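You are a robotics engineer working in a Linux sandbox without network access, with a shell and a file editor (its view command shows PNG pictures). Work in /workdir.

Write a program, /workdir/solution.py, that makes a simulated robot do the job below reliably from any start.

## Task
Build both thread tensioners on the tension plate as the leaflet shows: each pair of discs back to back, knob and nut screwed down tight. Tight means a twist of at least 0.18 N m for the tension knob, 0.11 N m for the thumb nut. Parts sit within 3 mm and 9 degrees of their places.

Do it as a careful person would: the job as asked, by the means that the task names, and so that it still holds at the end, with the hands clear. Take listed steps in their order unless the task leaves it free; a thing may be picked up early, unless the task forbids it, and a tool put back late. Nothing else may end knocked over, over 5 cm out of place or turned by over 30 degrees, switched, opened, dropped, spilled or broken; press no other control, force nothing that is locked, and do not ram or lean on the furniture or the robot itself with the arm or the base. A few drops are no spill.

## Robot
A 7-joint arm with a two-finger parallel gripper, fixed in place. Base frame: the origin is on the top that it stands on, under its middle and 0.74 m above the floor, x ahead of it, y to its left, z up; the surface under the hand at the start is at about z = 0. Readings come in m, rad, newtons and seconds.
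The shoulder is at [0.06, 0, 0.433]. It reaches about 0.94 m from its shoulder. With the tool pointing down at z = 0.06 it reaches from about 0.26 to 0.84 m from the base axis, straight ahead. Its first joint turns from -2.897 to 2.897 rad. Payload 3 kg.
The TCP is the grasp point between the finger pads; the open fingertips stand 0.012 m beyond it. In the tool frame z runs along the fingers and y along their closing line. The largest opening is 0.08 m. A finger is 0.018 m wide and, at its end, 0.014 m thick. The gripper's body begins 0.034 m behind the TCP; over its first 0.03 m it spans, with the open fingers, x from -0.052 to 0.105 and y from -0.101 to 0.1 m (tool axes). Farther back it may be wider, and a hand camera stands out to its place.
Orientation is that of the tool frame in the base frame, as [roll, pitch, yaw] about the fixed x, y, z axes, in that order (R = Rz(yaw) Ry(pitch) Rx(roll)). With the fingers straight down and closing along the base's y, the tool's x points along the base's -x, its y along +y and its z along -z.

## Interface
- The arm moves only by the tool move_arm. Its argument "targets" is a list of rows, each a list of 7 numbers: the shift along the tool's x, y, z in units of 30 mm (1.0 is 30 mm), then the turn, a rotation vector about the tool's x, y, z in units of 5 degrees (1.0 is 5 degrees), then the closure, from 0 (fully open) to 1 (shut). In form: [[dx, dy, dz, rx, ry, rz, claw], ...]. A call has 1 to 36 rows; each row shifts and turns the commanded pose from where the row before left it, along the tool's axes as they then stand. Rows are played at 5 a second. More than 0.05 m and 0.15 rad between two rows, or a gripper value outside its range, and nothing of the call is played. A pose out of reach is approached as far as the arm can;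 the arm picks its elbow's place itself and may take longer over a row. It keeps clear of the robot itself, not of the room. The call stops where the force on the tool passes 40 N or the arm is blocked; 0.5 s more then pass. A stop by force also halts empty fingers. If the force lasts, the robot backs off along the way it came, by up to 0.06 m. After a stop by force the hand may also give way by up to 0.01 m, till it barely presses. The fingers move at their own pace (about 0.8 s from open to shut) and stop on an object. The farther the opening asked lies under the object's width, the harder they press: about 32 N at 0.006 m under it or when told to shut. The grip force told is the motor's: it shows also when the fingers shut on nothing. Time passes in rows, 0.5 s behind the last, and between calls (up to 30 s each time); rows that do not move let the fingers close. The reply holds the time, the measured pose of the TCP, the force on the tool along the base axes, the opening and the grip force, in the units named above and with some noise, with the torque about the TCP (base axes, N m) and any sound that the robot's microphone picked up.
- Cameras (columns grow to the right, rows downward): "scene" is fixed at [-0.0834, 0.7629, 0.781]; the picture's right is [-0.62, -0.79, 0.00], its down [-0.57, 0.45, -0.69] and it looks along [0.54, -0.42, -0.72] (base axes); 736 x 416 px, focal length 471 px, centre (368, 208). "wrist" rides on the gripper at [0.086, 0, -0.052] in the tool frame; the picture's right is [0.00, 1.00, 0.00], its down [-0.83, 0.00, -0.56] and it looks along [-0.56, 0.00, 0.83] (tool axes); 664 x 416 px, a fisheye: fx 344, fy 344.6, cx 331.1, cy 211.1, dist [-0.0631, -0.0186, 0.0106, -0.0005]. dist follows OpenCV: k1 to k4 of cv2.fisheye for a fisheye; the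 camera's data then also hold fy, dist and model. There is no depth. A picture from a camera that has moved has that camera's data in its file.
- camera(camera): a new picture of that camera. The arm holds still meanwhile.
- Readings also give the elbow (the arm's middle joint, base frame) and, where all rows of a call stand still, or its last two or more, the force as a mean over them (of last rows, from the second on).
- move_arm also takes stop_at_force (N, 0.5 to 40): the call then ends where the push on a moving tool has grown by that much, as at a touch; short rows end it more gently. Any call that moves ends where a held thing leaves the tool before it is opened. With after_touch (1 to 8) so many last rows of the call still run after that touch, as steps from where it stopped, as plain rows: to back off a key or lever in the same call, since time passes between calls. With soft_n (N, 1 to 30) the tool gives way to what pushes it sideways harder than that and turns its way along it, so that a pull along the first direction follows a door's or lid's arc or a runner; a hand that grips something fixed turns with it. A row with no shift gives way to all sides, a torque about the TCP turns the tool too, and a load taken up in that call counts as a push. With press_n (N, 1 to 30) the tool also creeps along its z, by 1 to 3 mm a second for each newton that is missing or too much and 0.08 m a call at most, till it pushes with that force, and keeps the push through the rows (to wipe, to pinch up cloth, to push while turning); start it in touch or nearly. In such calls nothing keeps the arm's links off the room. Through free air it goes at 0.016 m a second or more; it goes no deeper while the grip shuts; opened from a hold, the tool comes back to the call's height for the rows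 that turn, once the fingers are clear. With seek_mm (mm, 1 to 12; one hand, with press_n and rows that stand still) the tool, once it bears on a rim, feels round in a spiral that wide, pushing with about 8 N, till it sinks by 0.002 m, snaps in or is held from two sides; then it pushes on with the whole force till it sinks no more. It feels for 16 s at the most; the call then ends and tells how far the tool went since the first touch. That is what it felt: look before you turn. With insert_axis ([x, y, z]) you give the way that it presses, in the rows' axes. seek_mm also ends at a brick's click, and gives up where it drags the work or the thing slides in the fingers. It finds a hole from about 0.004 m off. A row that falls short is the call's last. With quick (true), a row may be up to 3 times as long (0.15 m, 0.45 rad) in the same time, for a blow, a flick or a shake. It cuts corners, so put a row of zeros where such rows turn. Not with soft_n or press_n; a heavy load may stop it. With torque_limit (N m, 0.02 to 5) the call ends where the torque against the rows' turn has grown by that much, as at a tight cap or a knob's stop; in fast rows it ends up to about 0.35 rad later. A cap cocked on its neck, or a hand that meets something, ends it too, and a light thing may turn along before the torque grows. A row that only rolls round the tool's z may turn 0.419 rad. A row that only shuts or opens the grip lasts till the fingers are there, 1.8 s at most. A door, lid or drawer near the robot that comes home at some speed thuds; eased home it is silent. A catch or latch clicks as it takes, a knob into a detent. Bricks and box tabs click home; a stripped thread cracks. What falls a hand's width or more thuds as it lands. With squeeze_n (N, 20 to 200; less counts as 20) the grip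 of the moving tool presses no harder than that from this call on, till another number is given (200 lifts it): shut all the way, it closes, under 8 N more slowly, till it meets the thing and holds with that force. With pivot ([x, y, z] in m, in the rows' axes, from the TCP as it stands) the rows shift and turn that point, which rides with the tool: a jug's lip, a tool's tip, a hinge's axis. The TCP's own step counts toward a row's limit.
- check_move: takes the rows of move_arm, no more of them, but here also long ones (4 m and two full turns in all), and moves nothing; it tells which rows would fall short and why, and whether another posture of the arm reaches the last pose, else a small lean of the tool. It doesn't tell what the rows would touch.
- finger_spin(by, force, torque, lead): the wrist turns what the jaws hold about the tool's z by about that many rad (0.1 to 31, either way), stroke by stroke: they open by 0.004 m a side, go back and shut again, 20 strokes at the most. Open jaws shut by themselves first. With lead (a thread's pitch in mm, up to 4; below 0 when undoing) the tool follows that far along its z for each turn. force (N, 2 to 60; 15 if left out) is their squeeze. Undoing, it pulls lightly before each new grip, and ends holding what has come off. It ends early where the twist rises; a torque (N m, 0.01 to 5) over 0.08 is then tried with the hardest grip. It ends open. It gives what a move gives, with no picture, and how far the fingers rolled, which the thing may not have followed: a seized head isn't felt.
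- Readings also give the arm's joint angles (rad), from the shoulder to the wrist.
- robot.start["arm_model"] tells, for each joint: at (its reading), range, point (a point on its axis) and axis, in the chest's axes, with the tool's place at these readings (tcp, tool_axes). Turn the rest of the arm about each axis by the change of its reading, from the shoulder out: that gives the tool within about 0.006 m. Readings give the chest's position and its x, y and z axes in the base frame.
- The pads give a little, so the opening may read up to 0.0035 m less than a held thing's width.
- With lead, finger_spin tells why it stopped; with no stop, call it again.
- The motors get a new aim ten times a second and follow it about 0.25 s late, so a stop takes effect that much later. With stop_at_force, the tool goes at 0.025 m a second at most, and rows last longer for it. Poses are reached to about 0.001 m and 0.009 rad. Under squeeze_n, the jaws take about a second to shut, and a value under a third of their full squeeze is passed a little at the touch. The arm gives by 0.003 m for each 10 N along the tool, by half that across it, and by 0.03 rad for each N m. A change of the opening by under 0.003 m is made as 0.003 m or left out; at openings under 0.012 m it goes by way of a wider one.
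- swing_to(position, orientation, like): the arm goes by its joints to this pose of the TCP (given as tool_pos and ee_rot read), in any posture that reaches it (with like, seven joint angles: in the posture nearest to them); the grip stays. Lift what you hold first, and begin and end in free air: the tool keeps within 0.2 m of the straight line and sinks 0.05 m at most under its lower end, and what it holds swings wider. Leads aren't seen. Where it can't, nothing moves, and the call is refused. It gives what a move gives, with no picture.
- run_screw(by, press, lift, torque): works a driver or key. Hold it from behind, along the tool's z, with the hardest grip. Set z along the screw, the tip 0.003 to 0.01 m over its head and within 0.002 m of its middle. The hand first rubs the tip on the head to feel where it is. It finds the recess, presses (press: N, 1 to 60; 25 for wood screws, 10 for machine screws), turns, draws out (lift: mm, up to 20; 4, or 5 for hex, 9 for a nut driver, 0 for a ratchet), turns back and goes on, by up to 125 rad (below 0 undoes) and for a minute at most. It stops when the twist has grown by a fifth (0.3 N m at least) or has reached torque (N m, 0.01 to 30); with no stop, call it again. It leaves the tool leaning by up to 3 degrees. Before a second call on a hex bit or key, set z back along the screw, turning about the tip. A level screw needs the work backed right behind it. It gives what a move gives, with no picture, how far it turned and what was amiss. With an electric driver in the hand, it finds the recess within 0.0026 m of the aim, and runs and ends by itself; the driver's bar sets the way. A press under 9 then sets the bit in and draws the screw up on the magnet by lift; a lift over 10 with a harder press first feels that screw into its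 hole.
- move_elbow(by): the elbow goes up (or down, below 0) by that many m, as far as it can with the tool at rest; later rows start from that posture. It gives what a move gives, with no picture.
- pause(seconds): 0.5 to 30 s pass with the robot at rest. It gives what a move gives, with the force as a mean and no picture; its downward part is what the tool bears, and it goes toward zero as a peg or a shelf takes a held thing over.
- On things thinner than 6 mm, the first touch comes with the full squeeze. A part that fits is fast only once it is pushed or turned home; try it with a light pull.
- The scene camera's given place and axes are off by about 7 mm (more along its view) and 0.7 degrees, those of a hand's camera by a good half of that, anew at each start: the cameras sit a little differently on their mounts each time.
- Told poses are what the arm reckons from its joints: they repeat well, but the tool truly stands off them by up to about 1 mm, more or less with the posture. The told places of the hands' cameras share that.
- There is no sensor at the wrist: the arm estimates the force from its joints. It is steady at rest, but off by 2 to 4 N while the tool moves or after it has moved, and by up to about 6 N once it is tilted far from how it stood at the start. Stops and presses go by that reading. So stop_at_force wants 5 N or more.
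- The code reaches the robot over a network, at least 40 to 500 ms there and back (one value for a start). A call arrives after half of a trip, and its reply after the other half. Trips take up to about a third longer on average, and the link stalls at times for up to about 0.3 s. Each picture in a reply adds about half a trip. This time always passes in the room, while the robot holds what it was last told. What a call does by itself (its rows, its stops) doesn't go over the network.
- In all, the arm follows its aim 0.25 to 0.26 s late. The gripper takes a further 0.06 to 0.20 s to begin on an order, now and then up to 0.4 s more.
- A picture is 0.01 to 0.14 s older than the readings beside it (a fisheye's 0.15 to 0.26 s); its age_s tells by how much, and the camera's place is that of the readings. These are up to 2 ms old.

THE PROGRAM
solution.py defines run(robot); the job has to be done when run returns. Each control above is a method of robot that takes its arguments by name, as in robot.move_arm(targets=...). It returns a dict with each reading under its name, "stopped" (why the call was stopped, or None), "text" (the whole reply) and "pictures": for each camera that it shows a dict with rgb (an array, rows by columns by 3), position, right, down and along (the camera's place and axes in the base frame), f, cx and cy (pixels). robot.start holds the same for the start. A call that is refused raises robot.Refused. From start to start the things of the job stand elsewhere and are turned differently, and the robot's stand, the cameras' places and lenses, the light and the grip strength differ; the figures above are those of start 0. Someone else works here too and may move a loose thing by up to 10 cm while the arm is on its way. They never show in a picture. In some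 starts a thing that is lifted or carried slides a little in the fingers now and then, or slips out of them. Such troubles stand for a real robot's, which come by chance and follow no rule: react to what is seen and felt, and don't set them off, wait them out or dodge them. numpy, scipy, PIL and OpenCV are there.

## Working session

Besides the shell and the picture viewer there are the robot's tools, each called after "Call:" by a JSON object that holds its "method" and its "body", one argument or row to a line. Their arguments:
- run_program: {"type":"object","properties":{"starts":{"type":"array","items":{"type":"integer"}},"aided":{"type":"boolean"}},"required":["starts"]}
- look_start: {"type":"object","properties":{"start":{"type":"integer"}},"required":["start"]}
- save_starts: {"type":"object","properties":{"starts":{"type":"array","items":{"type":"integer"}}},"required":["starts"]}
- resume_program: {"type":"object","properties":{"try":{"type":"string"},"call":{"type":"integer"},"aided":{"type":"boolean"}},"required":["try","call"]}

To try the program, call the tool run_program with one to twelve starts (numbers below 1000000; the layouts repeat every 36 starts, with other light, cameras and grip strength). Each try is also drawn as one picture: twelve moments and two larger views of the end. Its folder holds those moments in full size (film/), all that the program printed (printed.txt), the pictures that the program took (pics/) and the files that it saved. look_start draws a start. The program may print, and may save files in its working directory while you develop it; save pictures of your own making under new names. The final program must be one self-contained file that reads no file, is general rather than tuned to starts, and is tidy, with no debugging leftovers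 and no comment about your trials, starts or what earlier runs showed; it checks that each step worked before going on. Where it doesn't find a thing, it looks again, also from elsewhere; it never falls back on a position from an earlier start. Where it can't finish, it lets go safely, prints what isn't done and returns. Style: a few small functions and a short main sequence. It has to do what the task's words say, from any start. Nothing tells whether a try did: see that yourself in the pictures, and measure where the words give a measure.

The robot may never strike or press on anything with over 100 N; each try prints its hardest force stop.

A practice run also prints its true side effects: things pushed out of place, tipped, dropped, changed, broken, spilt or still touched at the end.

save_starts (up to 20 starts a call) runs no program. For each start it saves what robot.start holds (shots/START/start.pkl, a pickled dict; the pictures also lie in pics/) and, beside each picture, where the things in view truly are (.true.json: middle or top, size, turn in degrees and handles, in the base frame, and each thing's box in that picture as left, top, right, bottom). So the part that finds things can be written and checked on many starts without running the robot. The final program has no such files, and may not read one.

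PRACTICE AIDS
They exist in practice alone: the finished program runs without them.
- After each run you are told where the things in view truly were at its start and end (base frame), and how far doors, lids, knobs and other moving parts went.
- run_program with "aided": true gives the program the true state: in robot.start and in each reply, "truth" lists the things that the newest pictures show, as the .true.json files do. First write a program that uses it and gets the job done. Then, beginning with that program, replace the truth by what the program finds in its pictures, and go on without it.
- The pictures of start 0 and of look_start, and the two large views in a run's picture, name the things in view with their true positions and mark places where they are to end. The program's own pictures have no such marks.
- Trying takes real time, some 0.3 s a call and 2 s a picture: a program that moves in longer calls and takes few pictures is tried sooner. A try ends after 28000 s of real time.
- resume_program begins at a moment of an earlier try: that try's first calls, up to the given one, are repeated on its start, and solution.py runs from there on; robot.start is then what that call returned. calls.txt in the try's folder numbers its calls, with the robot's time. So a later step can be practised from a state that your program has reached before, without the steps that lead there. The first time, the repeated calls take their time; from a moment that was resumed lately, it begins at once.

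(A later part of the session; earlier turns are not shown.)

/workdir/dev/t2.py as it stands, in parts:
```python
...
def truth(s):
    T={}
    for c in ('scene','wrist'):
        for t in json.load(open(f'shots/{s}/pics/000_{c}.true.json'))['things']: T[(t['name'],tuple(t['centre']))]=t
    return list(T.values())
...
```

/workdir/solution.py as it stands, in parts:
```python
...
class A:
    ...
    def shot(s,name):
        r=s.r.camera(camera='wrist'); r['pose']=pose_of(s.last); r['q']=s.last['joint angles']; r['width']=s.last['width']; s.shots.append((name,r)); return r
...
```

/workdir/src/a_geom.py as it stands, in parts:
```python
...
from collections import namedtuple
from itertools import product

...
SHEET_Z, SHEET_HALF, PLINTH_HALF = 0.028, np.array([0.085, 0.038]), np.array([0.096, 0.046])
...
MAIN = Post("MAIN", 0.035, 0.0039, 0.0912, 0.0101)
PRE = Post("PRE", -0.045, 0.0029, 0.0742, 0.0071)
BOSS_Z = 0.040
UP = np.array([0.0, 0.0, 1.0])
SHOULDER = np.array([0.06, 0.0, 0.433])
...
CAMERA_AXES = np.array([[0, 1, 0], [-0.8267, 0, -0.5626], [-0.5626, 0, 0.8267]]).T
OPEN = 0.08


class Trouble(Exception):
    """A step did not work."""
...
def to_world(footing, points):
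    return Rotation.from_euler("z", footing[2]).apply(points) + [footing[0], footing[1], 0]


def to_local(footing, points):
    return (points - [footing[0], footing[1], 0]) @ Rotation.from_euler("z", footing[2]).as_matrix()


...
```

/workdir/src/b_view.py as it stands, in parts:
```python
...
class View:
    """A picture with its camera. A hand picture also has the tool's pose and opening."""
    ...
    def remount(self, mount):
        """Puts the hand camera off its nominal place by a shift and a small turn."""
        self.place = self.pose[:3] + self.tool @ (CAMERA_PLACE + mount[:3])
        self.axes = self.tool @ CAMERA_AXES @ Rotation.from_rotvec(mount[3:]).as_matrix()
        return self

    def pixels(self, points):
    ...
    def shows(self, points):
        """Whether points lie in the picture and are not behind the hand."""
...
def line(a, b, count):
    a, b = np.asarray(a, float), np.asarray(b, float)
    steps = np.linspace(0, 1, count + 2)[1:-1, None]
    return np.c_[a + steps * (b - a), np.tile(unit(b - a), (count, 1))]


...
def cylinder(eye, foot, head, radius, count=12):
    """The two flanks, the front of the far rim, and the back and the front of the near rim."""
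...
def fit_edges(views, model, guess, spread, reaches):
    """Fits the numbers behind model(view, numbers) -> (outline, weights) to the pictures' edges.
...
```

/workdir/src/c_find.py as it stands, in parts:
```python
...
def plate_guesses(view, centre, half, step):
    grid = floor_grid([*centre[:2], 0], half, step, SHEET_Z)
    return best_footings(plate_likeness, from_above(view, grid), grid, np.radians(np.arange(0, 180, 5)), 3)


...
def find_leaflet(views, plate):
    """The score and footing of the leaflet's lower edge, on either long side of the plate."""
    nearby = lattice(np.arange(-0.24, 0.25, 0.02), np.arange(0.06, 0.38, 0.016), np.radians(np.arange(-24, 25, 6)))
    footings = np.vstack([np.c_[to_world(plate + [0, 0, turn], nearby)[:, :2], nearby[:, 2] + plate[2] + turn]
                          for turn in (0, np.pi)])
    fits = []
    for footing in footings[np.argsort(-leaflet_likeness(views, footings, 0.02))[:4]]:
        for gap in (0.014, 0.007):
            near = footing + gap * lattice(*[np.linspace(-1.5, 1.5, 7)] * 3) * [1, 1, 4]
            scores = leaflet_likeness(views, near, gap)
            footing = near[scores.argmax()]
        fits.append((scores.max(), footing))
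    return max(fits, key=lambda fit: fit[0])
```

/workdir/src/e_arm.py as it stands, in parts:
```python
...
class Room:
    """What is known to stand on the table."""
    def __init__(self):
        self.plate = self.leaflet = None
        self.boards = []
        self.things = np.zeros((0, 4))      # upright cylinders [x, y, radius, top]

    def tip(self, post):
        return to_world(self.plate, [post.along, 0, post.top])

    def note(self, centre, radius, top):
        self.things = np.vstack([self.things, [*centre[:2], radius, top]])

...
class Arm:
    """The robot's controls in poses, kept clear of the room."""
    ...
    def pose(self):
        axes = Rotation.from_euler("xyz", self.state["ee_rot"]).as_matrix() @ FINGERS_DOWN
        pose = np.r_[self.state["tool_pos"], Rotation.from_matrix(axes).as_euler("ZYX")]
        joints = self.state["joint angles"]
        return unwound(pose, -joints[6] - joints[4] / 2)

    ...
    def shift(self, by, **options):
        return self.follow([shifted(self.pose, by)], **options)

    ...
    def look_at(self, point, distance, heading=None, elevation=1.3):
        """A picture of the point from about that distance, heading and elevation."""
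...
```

View /workdir/v/a.png

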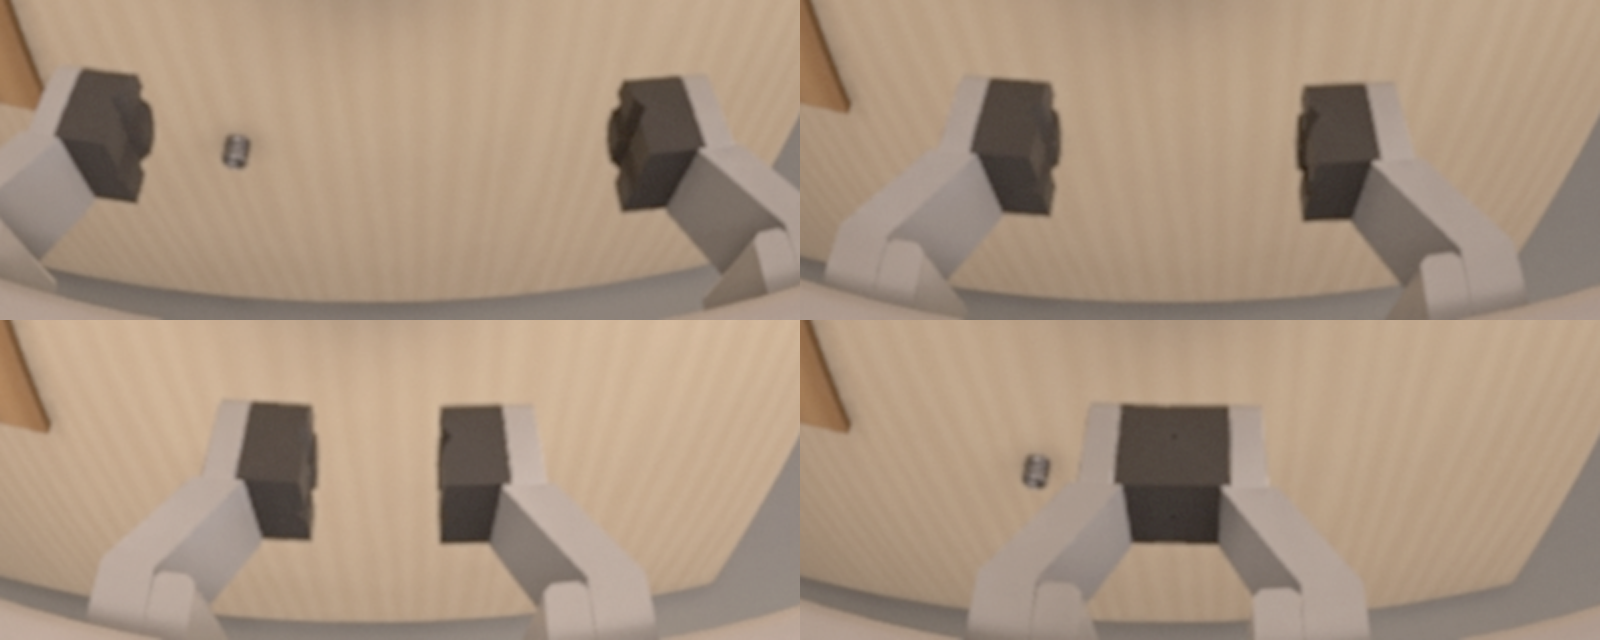

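View /workdir/v/b.png

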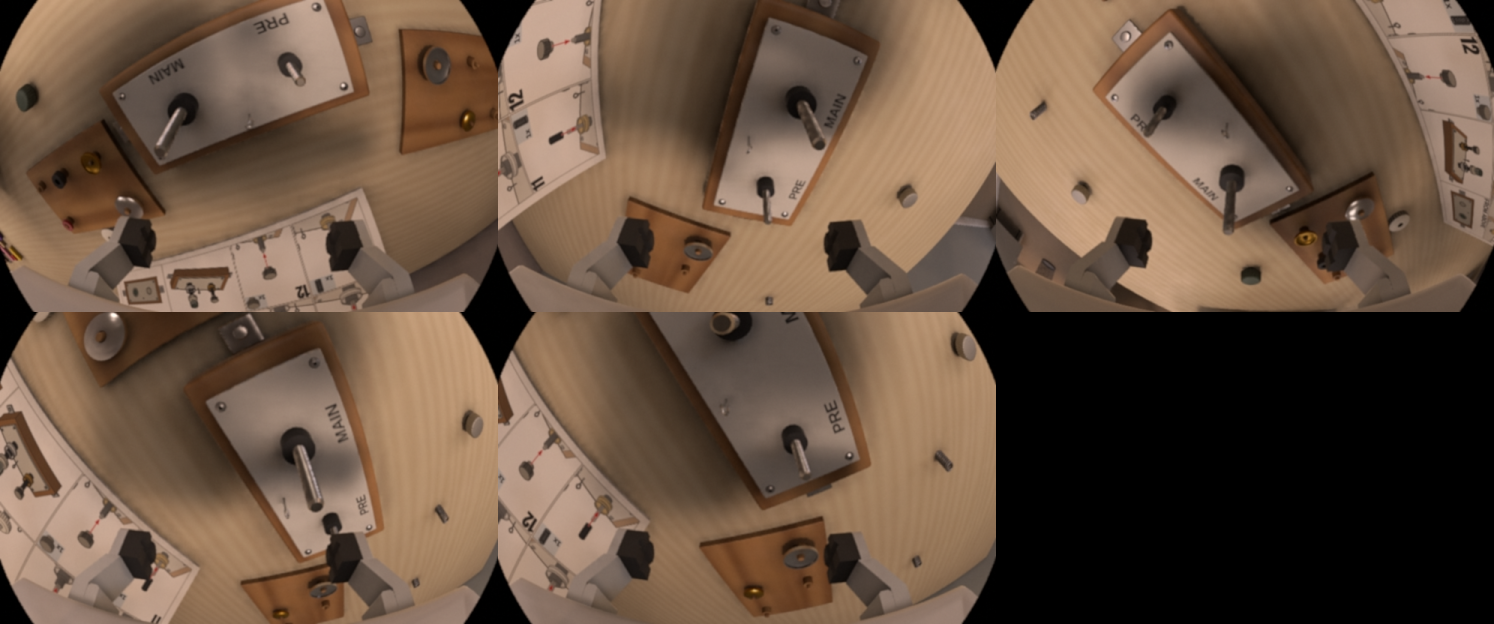

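```bash
cd /workdir && df -h . | tail -1 && cat > src/f_setup.py <<'E'
# ---------------------------------------------------------------- getting to know the place

def plate_outline(view, plate, rise, with_posts):
    corners = np.c_[SHEET_HALF * [[1, 1], [1, -1], [-1, -1], [-1, 1]], np.full(4, SHEET_Z)]
    pieces = [line(corners[i - 1], corners[i], 24) for i in range(4)]
    eye = to_local(plate, view.place)
    for post in (MAIN, PRE)[:2 * with_posts]:
        foot, neck, tip = (np.array([post.along, 0, z]) for z in (SHEET_Z, BOSS_Z, post.top))
        pieces += cylinder(eye, foot, neck, post.boss_radius)[:2] + cylinder(eye, neck, tip, post.radius)[::2]
    outline = np.vstack(pieces)
    return np.c_[to_world(plate, outline[:, :3]) + rise * UP, to_world([0, 0, plate[2]], outline[:, 3:])]


def pads_outline(view):
    """The edges of the dark finger pads."""
    pieces = []
    for side in (-1, 1):
        inner, outer = side * (view.width / 2 + 0.0015), side * (view.width / 2 + PAD_THICK)
        corners = [[PAD_HALF, inner, PAD_END], [PAD_HALF, outer, PAD_END], [PAD_HALF, outer, PAD_START],
                   [-PAD_HALF, outer, PAD_START], [-PAD_HALF, inner, PAD_START]]
        pieces += [line(corners[i], corners[i + 1], 8) for i in (0, 1, 3)]
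    outline = np.vstack(pieces)
    return np.c_[outline[:, :3] @ view.tool.T + view.pose[:3], outline[:, 3:] @ view.tool.T]


def find_plate(arm):
    """Finds the plate and the leaflet roughly, from high up."""
    scene = View(arm.robot.camera(camera="scene")["pictures"]["scene"])
    guesses = [footing for _, footing in plate_guesses(scene, [0.35, 0], 0.6, 0.006)]
    for guess in guesses + [0.55 * np.array([np.cos(a), np.sin(a)]) for a in (0, 0.6, 1.2, -0.6, -1.2)]:
        with suppress(Trouble):
            view = arm.look_at(np.r_[guess[:2], SHEET_Z], 0.38, elevation=1.45)
            score, plate = plate_guesses(view, guess, 0.3, 0.003)[0]
            if score > 0.6:
                leaflet = find_leaflet([scene, view], plate)
                views = [view, arm.look_at(np.r_[leaflet[:2], 0], 0.45, heading=leaflet[2] + np.pi / 2)]
                arm.room.leaflet = leaflet = find_leaflet([scene, *views], plate)
                arm.room.plate = plate + [0, 0, np.pi * (np.cos(leaflet[2] - plate[2]) < 0)]
                return
    raise Trouble("the tension plate is not to be seen")


def measure_plate(arm):
    """Measures the plate's place, and with it how the hand camera sits, from several sides."""
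    room = arm.room
    centre = to_world(room.plate, [0, 0, BOSS_Z])
    outward = np.arctan2(centre[1], centre[0] - SHOULDER[0])
    views = [arm.look_at(centre, 0.16, outward + twist, elevation)
             for twist, elevation in ((-1.5, 1.0), (-0.4, 1.5), (0.7, 1.0), (1.8, 1.3), (2.9, 1.0))]
    for view in views:
        view.pads = pads_outline(view)

    def model(view, numbers, with_posts):
        view.remount(numbers[:6])
        outline = plate_outline(view, numbers[6:9], numbers[9], with_posts)
        return np.vstack([outline, view.pads]), np.r_[view.shows(outline[:, :3]), np.ones(len(view.pads))]

    numbers = np.r_[arm.mount, room.plate, 0]
    spread = np.array([0.004] * 3 + [0.007] * 3 + [0.01, 0.01, 0.05, 0.001])
    for with_posts, reaches in ((False, (24, 16, 10, 6, 4)), (True, (3, 2, 2))):
        numbers, share = fit_edges(views, partial(model, with_posts=with_posts), numbers, spread, reaches)
    print("plate", numbers.round(4), share)
    if share < 0.6:
        raise Trouble("the plate could not be measured")
    arm.mount, room.plate, room.rise = numbers[:6], numbers[6:9], numbers[9]


def overview(arm):
    """Pictures of the table all around the plate."""
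    views = []
    for x, y in [(0.12, -0.12), (0.36, -0.12), (0.36, 0.14), (0.12, 0.08)] + \
                [(-0.12, 0.08), (-0.36, 0.14), (-0.36, -0.12), (-0.12, -0.12)]:
        with suppress(Trouble):
            views.append(arm.look_at(to_world(arm.room.plate, [x, y, 0]), 0.32))
    return views


E
python3 - <<'E'
import re
p='/workdir/src/a_geom.py'; s=open(p).read()
s=s.replace("from itertools import product","from contextlib import suppress\nfrom functools import partial\nfrom itertools import product")
s=s.replace("OPEN = 0.08\n","OPEN = 0.08\nPAD_HALF, PAD_THICK, PAD_START, PAD_END = 0.0088, 0.0076, -0.0085, 0.0095\n")
open(p,'w').write(s)
p='/workdir/src/c_find.py'; s=open(p).read()
s=s.replace("    return max(fits, key=lambda fit: fit[0])\n","    return max(fits, key=lambda fit: fit[0])[1]\n").replace("The score and footing of the leaflet's","The footing of the leaflet's")
open(p,'w').write(s)
p='/workdir/src/e_arm.py'; s=open(p).read()
s=s.replace("        self.boards = []\n","        self.rise, self.boards = 0, []\n").replace("[post.along, 0, post.top])","[post.along, 0, post.top + self.rise])")
open(p,'w').write(s)
E
cat > dev/hook.py <<'E'

# ======== dev hook
import pickle as _pk, sys as _sys, time as _time, traceback as _tb
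np.set_printoptions(suppress=True, linewidth=200, precision=4)
_META = []
_run = run
class _Spy:
    def __init__(s, r): s._r = r; s.last = r.start; s.n = 0
    def __getattr__(s, k):
        f = getattr(s._r, k)
        if k in ('start', 'Refused'): return f
        def g(**a):
            out = f(**a); s.n += 1
            if 'tool_pos' in out: s.last = out
            if k == 'camera': s.shot = out
            return out
        return g
_pic = Arm.picture
def _picture(s):
    v = _pic(s)
    st = [f.name for f in _tb.extract_stack()[-6:-1]]
    _META.append(dict(tag=getattr(s, 'tag', None), stack=st, pose=v.pose, width=v.width, mount=s.mount.copy(), n=s.robot.n,
                      lens={k: x for k, x in v.lens.items() if k != 'rgb'}, truth=s.robot.shot.get('truth'), t=s.state['time_s'],
                      room=_pk.loads(_pk.dumps({k: x for k, x in s.room.__dict__.items() if k in ('plate','leaflet','rise','boards','things')})), q=s.state['joint angles']))
    return v
Arm.picture = _picture
def run(robot):
    t0 = _time.process_time(); w0 = _time.time()
    spy = _Spy(robot)
    try: _run(spy)
    finally:
        _pk.dump(_META, open('meta.pkl', 'wb'))
        print('cpu', round(_time.process_time() - t0), 'wall', round(_time.time() - w0), 'sim', spy.last['time_s'], 'calls', spy.n, 'pics', len(_META))
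E
cat > dev/collect.py <<'E'
def run(robot):
    arm = Arm(robot)
    arm.shift([0, 0, max(0.38 - arm.pose[2], 0)])
    arm.tag='find'; find_plate(arm)
    print(arm.room.plate, arm.room.leaflet)
    arm.tag='plate'
    try: measure_plate(arm)
    except Trouble as e: print(e)
    arm.tag='survey'; overview(arm)
    T={}
    for m in _META:
        for t in m['truth']: T[t['name'],t['tilt']>170 if 'board' not in t['name'] else t['yaw']]=t
    for t in T.values():
        if 'board' in t['name']: arm.room.boards.append(np.r_[t['centre'][:2],np.radians(t['yaw'])])
        elif t['size'][0]<.05: arm.room.note(t['centre'],.02,.04)
    rng=np.random.default_rng(0)
    for t in sorted(T.values(),key=lambda t:to_local(arm.room.plate,np.array(t['centre']))[0]):
        if t['size'][0]>.05 or not any(k in t['name'] for k in('felt','disc','collar','spring','ring','knob','nut')): continue
        p=np.array(t['centre'])+rng.normal(0,.003,3); arm.tag=('near',t)
        try:
            v=arm.look_at(p,.14,elevation=1.2)
            tw=v.pose[3]-np.arctan2(p[1],p[0]-.06)
            arm.look_at(p,.14,v.pose[3]+(1.3 if tw<.8 else -1.3),elevation=1.0)
        except Trouble as e: print(t['name'],e)
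E
cat > build.sh <<'E'
#!/bin/bash
# usage: build.sh [extra dev files...]
cd /workdir; cat src/[a-z]_*.py "$@" > solution.py; python3 -m py_compile solution.py && wc -l solution.py
E
chmod +x build.sh; ./build.sh dev/collect.py dev/hook.py
```

```text
/dev/vda        252G  1.7G   80G   3% /
676 solution.py
```

Call:
{"method": "run_program", "body": {
  "starts": [0],
  "aided": true
}}

```text
start 0: the program ran to its end; ended at 128 s after 111 calls; force stops 0; side effects: none; picture: runs/012_start0/film.png
truly, at the start (base frame, m): felt washer middle [0.143, 0.426, 0.021], turned 160.0 degrees; large tension disc middle [0.273, 0.379, 0.017], turned 160.0 degrees; large tension disc middle [0.59, 0.338, 0.021], turned -175.0 degrees; pressure collar middle [0.232, 0.468, 0.023], turned 160.0 degrees; large coil spring middle [0.791, 0.265, 0.008], turned -12.0 degrees; scale ring middle [0.303, 0.261, 0.006], turned 80.0 degrees; small tension disc middle [0.665, 0.275, 0.017], turned -175.0 degrees; small tension disc middle [0.297, 0.445, 0.021], turned 160.0 degrees; small coil spring middle [0.578, 0.19, 0.012], turned 144.0 degrees; tension knob middle [0.191, 0.544, 0.015], turned -159.0 degrees; thumb nut middle [0.772, 0.439, 0.009], turned -47.0 degrees; leaflet middle [0.452, 0.046, 0.133], turned 174.0 degrees
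truly, at the end (base frame, m): felt washer middle [0.143, 0.426, 0.021], turned 160.0 degrees; large tension disc middle [0.273, 0.379, 0.017], turned 160.0 degrees; large tension disc middle [0.59, 0.338, 0.021], turned -175.0 degrees; pressure collar middle [0.232, 0.468, 0.023], turned 160.0 degrees; large coil spring middle [0.791, 0.265, 0.008], turned -12.0 degrees; small tension disc middle [0.665, 0.275, 0.017], turned -175.0 degrees; small tension disc middle [0.297, 0.445, 0.021], turned 160.0 degrees; small coil spring middle [0.578, 0.19, 0.012], turned 144.0 degrees; tension knob middle [0.191, 0.544, 0.015], turned -159.0 degrees; thumb nut middle [0.772, 0.439, 0.009], turned -47.0 degrees; peg board middle [0.22, 0.435, 0.012], turned 160.0 degrees
[0.431  0.318  3.1416] [0.4605 0.139  3.0229]
plate [-0.0021 -0.0037 -0.0005  0.0269  0.0069 -0.0032  0.4246  0.315   3.1464  0.0005] 0.7331545495150656
cpu 10 wall 176 sim 128.2 calls 111 pics 36
```

```bash
cd /workdir && cat > dev/lib.py <<'E'
import pickle,json,glob,sys,time,os
os.chdir('/workdir')
for _f in sorted(glob.glob('/workdir/src/[a-z]_*.py')): exec(compile(open(_f).read(),_f,'exec'))
np.set_printoptions(suppress=True,linewidth=200,precision=4)
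def rundir(n): return glob.glob(f'runs/{int(n):03d}_*')[0]
def load(n,sel=lambda m:True):
    d=rundir(n); M=pickle.load(open(d+'/meta.pkl','rb')); F=sorted(glob.glob(d+'/pics/*_wrist.png'),key=lambda f:int(f.split('/')[-1].split('_')[0]))[-len(M):]
    out=[]
    for i,(m,f) in enumerate(zip(M,F)):
        m['i']=i
        if sel(m):
            v=View(dict(m['lens'],rgb=cv2.imread(f)[:,:,::-1].copy()),m['pose'],m['width'],m['mount']); v.m=m; out.append(v)
    return out
def room_of(m):
    r=Room(); r.__dict__.update(m['room']); return r
def truth(s):
    T={}
    for c in ('scene','wrist'):
        for t in json.load(open(f'shots/{s}/pics/000_{c}.true.json'))['things']: T[(t['name'],tuple(t['centre']))]=t
    return list(T.values())
def bgr(v,gamma=.75): return (255*(v.lens['rgb'][:,:,::-1]/255.)**gamma).astype(np.uint8)
def crop(v,X,w=50,h=50,k=3,draw=None,text=None,flip=True):
    c=np.clip(v.pixels(np.array(X,float)).round().astype(int),-100,[760,510])
    im=cv2.copyMakeBorder(bgr(v),400,400,400,400,0)[c[1]+400-h:c[1]+400+h,c[0]+400-w:c[0]+400+w]
    im=cv2.resize(im,None,fx=k,fy=k,interpolation=cv2.INTER_CUBIC)
    if draw is not None:
        for q in (v.pixels(draw[:,:3])-c+[w,h]+.5)*k-.5: cv2.circle(im,tuple(int(a) for a in q.round()),0 if k<3 else 1,(0,255,0),-1)
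    im=np.ascontiguousarray(im[::-1,::-1]) if flip else im
    if text:
        for j,t in enumerate(str(text).split('\n')): cv2.putText(im,t,(2,11+12*j),0,.38,(0,0,0),3);cv2.putText(im,t,(2,11+12*j),0,.38,(0,255,255),1)
    return im
def full(v,draw=None,k=1,text=None):
    im=bgr(v).copy()
    if k!=1: im=cv2.resize(im,None,fx=k,fy=k,interpolation=cv2.INTER_AREA)
    if draw is not None:
        for q in v.pixels(draw[:,:3])*k: cv2.circle(im,tuple(int(a) for a in q.round()),1,(0,255,0),-1)
    if text: cv2.putText(im,str(text),(2,12),0,.45,(0,255,255),1)
    return im
def grid(ims,n,path='v/a.png'):
    ims=list(ims)
    while len(ims)%n: ims.append(ims[0]*0)
    cv2.imwrite(path,np.vstack([np.hstack(ims[i:i+n]) for i in range(0,len(ims),n)]))
E
cat > dev/t5.py <<'E'
from lib import *
V=load(sys.argv[1]); room=room_of(V[-1].m); mount=V[-1].m['mount']
ims=[]
for v in V[:15]:
    v.remount(mount)
    c=to_world(room.leaflet,np.array([[-.21,0,0],[.21,0,0],[.21,.136,.265],[-.21,.136,.265]]))
    ims.append(full(v,np.vstack([plate_outline(v,room.plate,room.rise,True),pads_outline(v)]*(v.m['tag']=='plate')+[line(c[i-1],c[i],20) for i in range(4)]),.6))
grid(ims,4)
E
PYTHONPATH=dev python3 dev/t5.py 12
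```

```text
Traceback (most recent call last):
  File "/workdir/dev/t5.py", line 1, in <module>
    from lib import *
  File "/workdir/dev/lib.py", line 3, in <module>
    for _f in sorted(glob.glob('/workdir/src/[a-z]_*.py')): exec(compile(open(_f).read(),_f,'exec'))
                                                            ~~~~^^^^^^^^^^^^^^^^^^^^^^^^^^^^^^^^^^^^
  File "/workdir/src/a_geom.py", line 7, in <module>
    import cv2
ModuleNotFoundError: No module named 'cv2'
```

View /workdir/v/a.png

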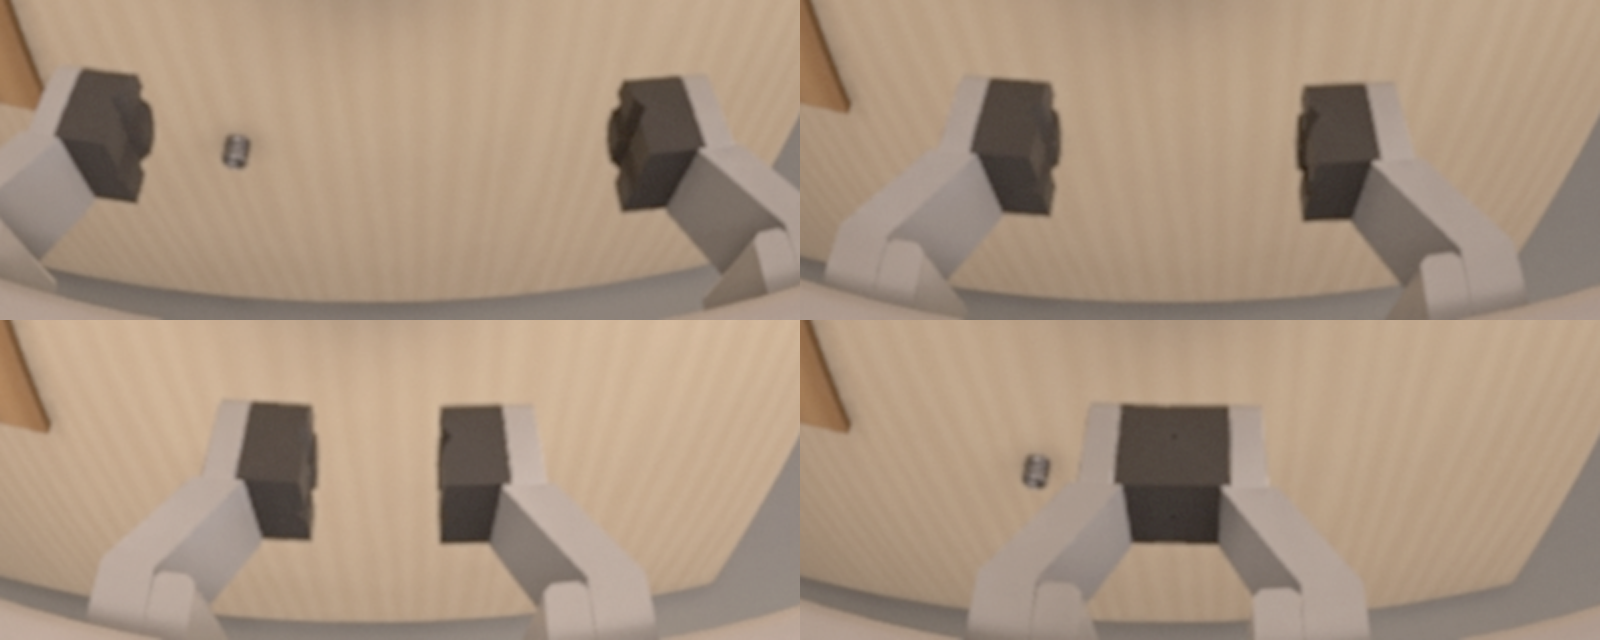

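```bash
cd /workdir && python3 dev/t5.py 12
```

```text
(no output)
```

View /workdir/v/a.png

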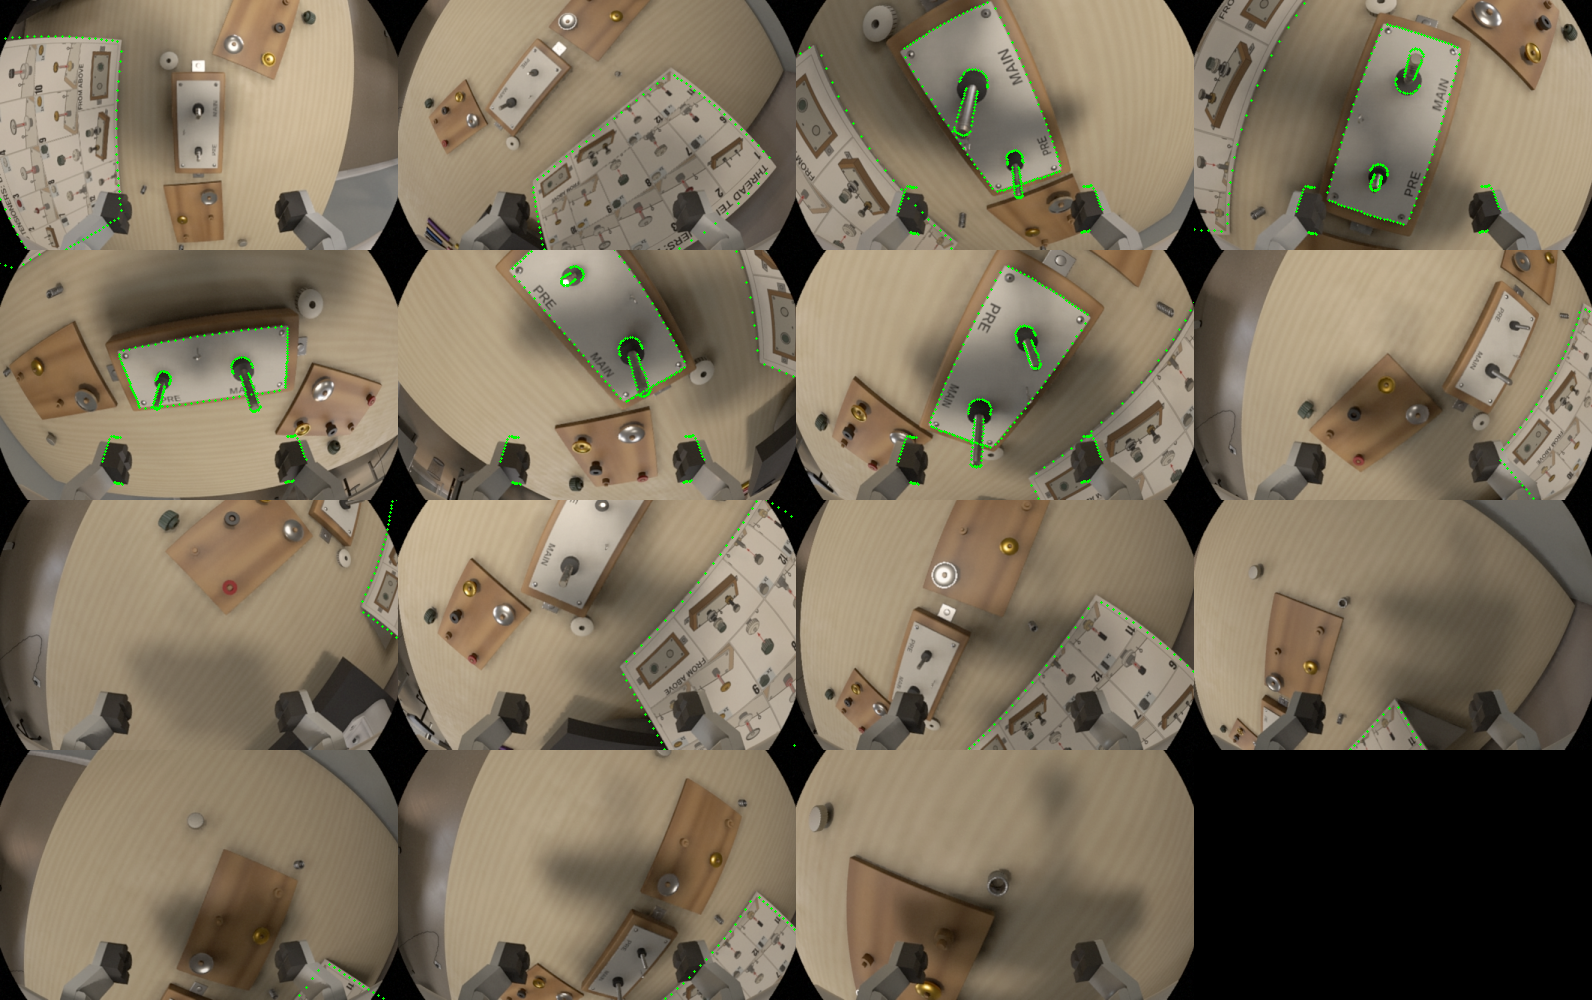

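Call:
{"method": "run_program", "body": {
  "starts": [1,4,8,21,22,33],
  "aided": true
}}

```text
start 1: the program ran to its end; ended at 117 s after 108 calls; force stops 0; side effects: none; picture: runs/013_start1/film.png
truly, at the start (base frame, m): felt washer middle [0.071, -0.301, 0.021], turned -144.0 degrees; large tension disc middle [0.183, -0.22, 0.017], turned -144.0 degrees; large tension disc middle [0.525, -0.295, 0.021], turned 179.0 degrees; pressure collar middle [0.086, -0.204, 0.023], turned -144.0 degrees; large coil spring middle [0.507, -0.18, 0.008], turned -4.0 degrees; scale ring middle [0.125, -0.384, 0.006], turned 110.0 degrees; small tension disc middle [0.593, -0.366, 0.017], turned 179.0 degrees; small tension disc middle [0.142, -0.163, 0.021], turned -144.0 degrees; small coil spring middle [0.431, -0.235, 0.012], turned -92.0 degrees; tension knob middle [0.076, -0.497, 0.011], turned -28.0 degrees; thumb nut middle [0.709, -0.319, 0.012], turned -112.0 degrees; peg board middle [0.593, -0.331, 0.012], turned 179.0 degrees; leaflet middle [0.428, -0.569, 0.133], turned -171.0 degrees
truly, at the end (base frame, m): felt washer middle [0.071, -0.301, 0.021], turned -144.0 degrees; large tension disc middle [0.183, -0.22, 0.017], turned -144.0 degrees; large tension disc middle [0.525, -0.295, 0.021], turned 179.0 degrees; pressure collar middle [0.086, -0.204, 0.023], turned -144.0 degrees; large coil spring middle [0.507, -0.18, 0.008], turned -4.0 degrees; scale ring middle [0.125, -0.384, 0.006], turned 110.0 degrees; small tension disc middle [0.142, -0.163, 0.021], turned -144.0 degrees; small coil spring middle [0.431, -0.235, 0.012], turned -92.0 degrees; tension knob middle [0.076, -0.497, 0.011], turned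 -28.0 degrees; thumb nut middle [0.709, -0.319, 0.012], turned -112.0 degrees; peg board middle [0.106, -0.232, 0.012], turned -144.0 degrees; leaflet middle [0.428, -0.569, 0.133], turned -171.0 degrees
[ 0.323  -0.291   3.0543] [ 0.4276 -0.4798  3.1938]
plate [-0.0028  0.0054  0.004   0.002   0.0054 -0.0056  0.3247 -0.2852  3.1408 -0.001 ] 0.8189618446232323
scale ring there is no clear way there
cpu 9 wall 201 sim 116.6 calls 108 pics 35

start 4: the program ran to its end; ended at 162 s after 110 calls; force stops 0; side effects: none; picture: runs/013_start4/film.png
truly, at the start (base frame, m): felt washer middle [0.275, 0.227, 0.021], turned -162.0 degrees; large tension disc middle [0.406, 0.269, 0.017], turned -162.0 degrees; large tension disc middle [0.654, 0.194, 0.021], turned 180.0 degrees; pressure collar middle [0.319, 0.315, 0.023], turned -162.0 degrees; large coil spring middle [0.825, 0.282, 0.008], turned 78.0 degrees; scale ring middle [0.234, 0.171, 0.006], turned -122.0 degrees; small tension disc middle [0.723, 0.124, 0.017], turned 180.0 degrees; small tension disc middle [0.385, 0.336, 0.021], turned -162.0 degrees; small coil spring middle [0.591, 0.214, 0.012], turned -166.0 degrees; tension knob middle [0.18, 0.095, 0.011], turned 33.0 degrees; thumb nut middle [0.667, 0.307, 0.009], turned -56.0 degrees; leaflet middle [0.544, -0.019, 0.133], turned 180.0 degrees
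truly, at the end (base frame, m): felt washer middle [0.275, 0.227, 0.021], turned -162.0 degrees; large tension disc middle [0.406, 0.269, 0.017], turned -162.0 degrees; large tension disc middle [0.654, 0.194, 0.021], turned 180.0 degrees; pressure collar middle [0.319, 0.315, 0.023], turned -162.0 degrees; large coil spring middle [0.825, 0.282, 0.008], turned 78.0 degrees; scale ring middle [0.234, 0.171, 0.006], turned -122.0 degrees; small tension disc middle [0.723, 0.124, 0.017], turned 180.0 degrees; small tension disc middle [0.385, 0.336, 0.021], turned -162.0 degrees; small coil spring middle [0.591, 0.214, 0.012], turned -166.0 degrees; tension knob middle [0.18, 0.095, 0.011], turned 33.0 degrees; thumb nut middle [0.667, 0.307, 0.009], turned -56.0 degrees; peg board middle [0.33, 0.281, 0.012], turned -162.0 degrees; leaflet middle [0.544, -0.019, 0.133], turned 180.0 degrees
[0.482  0.165  3.1416] [0.542  0.073  3.1629]
plate [-0.0014  0.0004 -0.0025  0.0217  0.0005  0.001   0.4759  0.1652  3.1405  0.0017] 0.7572159541559418
cpu 9 wall 236 sim 160.9 calls 110 pics 36

start 8: the program ran to its end; ended at 190 s after 118 calls; force stops 0; side effects: none; picture: runs/013_start8/film.png
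truly, at the start (base frame, m): felt washer middle [0.001, -0.304, 0.021], turned 143.0 degrees; large tension disc middle [0.111, -0.387, 0.017], turned 143.0 degrees; large tension disc middle [0.199, -0.645, 0.021], turned 133.0 degrees; pressure collar middle [0.098, -0.289, 0.023], turned 143.0 degrees; large coil spring middle [0.22, -0.748, 0.015], turned 84.0 degrees; scale ring middle [-0.002, -0.432, 0.008], turned 149.0 degrees; small tension disc middle [0.196, -0.743, 0.017], turned 133.0 degrees; small tension disc middle [0.153, -0.331, 0.021], turned 143.0 degrees; small coil spring middle [0.368, -0.643, 0.012], turned 23.0 degrees; tension knob middle [-0.129, -0.322, 0.011], turned 14.0 degrees; thumb nut middle [0.079, -0.627, 0.009], turned -41.0 degrees; peg board middle [0.077, -0.317, 0.012], turned 143.0 degrees; leaflet middle [-0.113, -0.679, 0.133], turned 133.0 degrees
truly, at the end (base frame, m): felt washer middle [0.001, -0.304, 0.021], turned 143.0 degrees; large tension disc middle [0.111, -0.387, 0.017], turned 143.0 degrees; large tension disc middle [0.199, -0.645, 0.021], turned 133.0 degrees; pressure collar middle [0.098, -0.289, 0.023], turned 143.0 degrees; large coil spring middle [0.22, -0.748, 0.015], turned 84.0 degrees; scale ring middle [-0.002, -0.432, 0.008], turned 149.0 degrees; small tension disc middle [0.196, -0.743, 0.017], turned 133.0 degrees; small tension disc middle [0.153, -0.331, 0.021], turned 143.0 degrees; small coil spring middle [0.368, -0.643, 0.012], turned 23.0 degrees; tension knob middle [-0.129, -0.322, 0.011], turned 14.0 degrees; thumb nut middle [0.079, -0.627, 0.009], turned -41.0 degrees; peg board middle [0.077, -0.317, 0.012], turned 143.0 degrees; leaflet middle [-0.113, -0.679,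 0.133], turned 133.0 degrees
[ 0.092  -0.507   2.3562] [-0.0368 -0.632   2.2515]
plate [-0.0014  0.0012 -0.0069  0.0031  0.0083  0.0031  0.0991 -0.5029  2.3581 -0.0007] 0.7841399760835981
cpu 9 wall 260 sim 189.4 calls 118 pics 37

start 21: the program ran to its end; ended at 126 s after 109 calls; force stops 0; side effects: none; picture: runs/013_start21/film.png
truly, at the start (base frame, m): felt washer middle [0.142, 0.387, 0.021], turned -175.0 degrees; large tension disc middle [0.279, 0.399, 0.017], turned -175.0 degrees; large tension disc middle [0.601, 0.309, 0.021], turned 179.0 degrees; pressure collar middle [0.204, 0.463, 0.023], turned -175.0 degrees; large coil spring middle [0.44, 0.227, 0.008], turned 45.0 degrees; scale ring middle [0.167, 0.188, 0.006], turned 171.0 degrees; small tension disc middle [0.669, 0.238, 0.017], turned 179.0 degrees; small tension disc middle [0.273, 0.469, 0.021], turned -175.0 degrees; small coil spring middle [0.658, 0.213, 0.013], turned -23.0 degrees; tension knob middle [0.345, 0.489, 0.011], turned -174.0 degrees; thumb nut middle [0.641, 0.428, 0.009], turned 20.0 degrees; leaflet middle [0.466, 0.037, 0.133], turned -164.0 degrees; peg board middle [0.669, 0.273, 0.012], turned 179.0 degrees
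truly, at the end (base frame, m): felt washer middle [0.142, 0.387, 0.021], turned -175.0 degrees; large tension disc middle [0.279, 0.399, 0.017], turned -175.0 degrees; large tension disc middle [0.601, 0.309, 0.021], turned 179.0 degrees; pressure collar middle [0.204, 0.463, 0.023], turned -175.0 degrees; scale ring middle [0.167, 0.188, 0.006], turned 171.0 degrees; small tension disc middle [0.669, 0.238, 0.017], turned 179.0 degrees; small tension disc middle [0.273, 0.469, 0.021], turned -175.0 degrees; small coil spring middle [0.658, 0.213, 0.013], turned -23.0 degrees; tension knob middle [0.345, 0.489, 0.011], turned -174.0 degrees; thumb nut middle [0.641, 0.428, 0.009], turned 20.0 degrees; peg board middle [0.208, 0.428, 0.012], turned -175.0 degrees
[0.425  0.315  3.1416] [0.4415 0.127  3.435 ]
plate [-0.0008  0.0017 -0.0013 -0.0002 -0.0022  0.0007  0.425   0.3147  3.1416 -0.0014] 0.7962423969868996
cpu 9 wall 218 sim 125.7 calls 109 pics 35

start 22: the program ran to its end; ended at 102 s after 69 calls; force stops 0; side effects: none; picture: runs/013_start22/film.png
truly, at the start (base frame, m): felt washer middle [0.297, -0.131, 0.021], turned -103.0 degrees; large tension disc middle [0.328, 0.003, 0.017], turned -103.0 degrees; large tension disc middle [0.628, 0.273, 0.021], turned -137.0 degrees; pressure collar middle [0.244, -0.048, 0.023], turned -103.0 degrees; large coil spring middle [0.811, 0.287, 0.007], turned -134.0 degrees; scale ring middle [0.342, 0.033, 0.015], turned -23.0 degrees; small tension disc middle [0.726, 0.269, 0.017], turned -137.0 degrees; small tension disc middle [0.26, 0.019, 0.021], turned -103.0 degrees; small coil spring middle [0.611, 0.163, 0.012], turned 170.0 degrees; tension knob middle [0.21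, -0.141, 0.019], turned -111.0 degrees; thumb nut middle [0.542, 0.376, 0.009], turned 151.0 degrees; leaflet middle [0.679, -0.083, 0.133], turned -150.0 degrees; peg board middle [0.278, -0.056, 0.012], turned -103.0 degrees
truly, at the end (base frame, m): felt washer middle [0.297, -0.131, 0.021], turned -103.0 degrees; large tension disc middle [0.328, 0.003, 0.017], turned -103.0 degrees; large tension disc middle [0.628, 0.273, 0.021], turned -137.0 degrees; pressure collar middle [0.244, -0.048, 0.023], turned -103.0 degrees; large coil spring middle [0.811, 0.287, 0.007], turned -134.0 degrees; scale ring middle [0.342, 0.033, 0.015], turned -23.0 degrees; small tension disc middle [0.726, 0.269, 0.017], turned -137.0 degrees; small tension disc middle [0.26, 0.019, 0.021], turned -103.0 degrees; small coil spring middle [0.611, 0.163, 0.012], turned 170.0 degrees; tension knob middle [0.21, -0.141, 0.019], turned -111.0 degrees; thumb nut middle [0.542, 0.376, 0.009], turned 151.0 degrees; peg board middle [0.278, -0.056, 0.012], turned -103.0 degrees
[0.506 0.102 3.927] [0.634  0.0023 3.6616]
plate [-0.0003 -0.0002  0.0026  0.0074 -0.0069  0.003   0.5023  0.0994  3.925  -0.0009] 0.8015552897695413
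large coil spring there is no clear way there
small tension disc there is no clear way there
thumb nut there is no clear way there
large tension disc there is no clear way there
small coil spring there is no clear way there
cpu 21 wall 171 sim 101.5 calls 69 pics 22

start 33: the program ran to its end; ended at 148 s after 116 calls; force stops 0; side effects: none; picture: runs/013_start33/film.png
truly, at the start (base frame, m): felt washer middle [-0.003, 0.393, 0.021], turned -176.0 degrees; large tension disc middle [0.134, 0.403, 0.017], turned -176.0 degrees; large tension disc middle [0.533, 0.409, 0.021], turned 160.0 degrees; pressure collar middle [0.061, 0.468, 0.023], turned -176.0 degrees; large coil spring middle [0.413, 0.397, 0.008], turned -119.0 degrees; scale ring middle [0.173, 0.422, 0.011], turned -133.0 degrees; small tension disc middle [0.575, 0.32, 0.017], turned 160.0 degrees; small tension disc middle [0.129, 0.472, 0.021], turned -176.0 degrees; small coil spring middle [0.514, 0.324, 0.02], turned 113.0 degrees; tension knob middle [0.159, 0.236, 0.011], turned 168.0 degrees; thumb nut middle [0.455, 0.212, 0.009], turned -128.0 degrees; leaflet middle [0.438, 0.056, 0.133], turned 175.0 degrees; peg board middle [0.586, 0.353, 0.012], turned 160.0 degrees
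truly, at the end (base frame, m): felt washer middle [-0.003, 0.393, 0.021], turned -176.0 degrees; large tension disc middle [0.134, 0.403, 0.017], turned -176.0 degrees; large tension disc middle [0.533, 0.409, 0.021], turned 160.0 degrees; pressure collar middle [0.061, 0.468, 0.023], turned -176.0 degrees; large coil spring middle [0.413, 0.397, 0.008], turned -119.0 degrees; scale ring middle [0.173, 0.422, 0.011], turned -133.0 degrees; small tension disc middle [0.575, 0.32, 0.017], turned 160.0 degrees; small tension disc middle [0.129, 0.472, 0.021], turned -176.0 degrees; small coil spring middle [0.514, 0.324, 0.02], turned 113.0 degrees; tension knob middle [0.159, 0.236, 0.011], turned 168.0 degrees; thumb nut middle [0.455, 0.212, 0.009], turned -128.0 degrees; peg board middle [0.063, 0.433, 0.012], turned -176.0 degrees
[0.323  0.318  3.1416] [0.4465 0.1495 3.0649]
plate [-0.0037 -0.0043 -0.0019  0.0076  0.0037  0.0017  0.325   0.3147  3.1412 -0.0021] 0.775453893189115
cpu 8 wall 215 sim 147.6 calls 116 pics 37
```

```bash
cd /workdir && sed -i 's|^def rundir(n).*|def rundir(n):\n    a=str(n).split(":"); return sorted(glob.glob(f"runs/{int(a[0]):03d}_start"+(a[1] if len(a)>1 else "*")))[0]|' dev/lib.py && cut -c1-150 runs/013_start22/calls.txt | head -60; python3 dev/t5.py 13:22
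```

```text
1 1.2 s move_arm
2 1.4 s camera
3 2.5 s check_move
4 4.6 s move_arm
5 4.8 s camera
6 7.1 s check_move
7 10.1 s move_arm
8 10.3 s camera
9 12.7 s check_move
10 15.2 s move_arm
11 15.4 s camera
12 15.7 s check_move
13 19.4 s move_arm
14 19.6 s camera
15 20.0 s check_move
16 23.1 s move_arm
17 23.3 s camera
18 23.7 s check_move
19 26.8 s move_arm
20 27.0 s camera
21 27.4 s check_move
22 31.1 s move_arm
23 31.3 s camera
24 33.9 s check_move
25 35.8 s move_arm
26 36.0 s camera
27 36.8 s check_move
28 44.7 s move_arm
29 49.2 s move_arm
30 49.4 s camera
31 50.1 s check_move
32 51.8 s move_arm
33 52.0 s camera
34 65.0 s check_move
35 68.7 s move_arm
36 68.8 s camera
37 69.2 s check_move
38 72.7 s move_arm
39 72.9 s camera
40 73.2 s check_move
41 74.9 s move_arm
42 75.1 s camera
43 75.4 s check_move
44 79.0 s move_arm
45 79.1 s camera
46 79.5 s check_move
47 81.2 s move_arm
48 81.4 s camera
49 81.7 s check_move
50 85.0 s move_arm
51 85.2 s camera
52 85.5 s check_move
53 87.0 s move_arm
54 87.2 s camera
55 87.5 s check_move
56 89.8 s move_arm
57 90.0 s camera
58 90.3 s check_move
59 92.0 s move_arm
60 92.2 s camera
```

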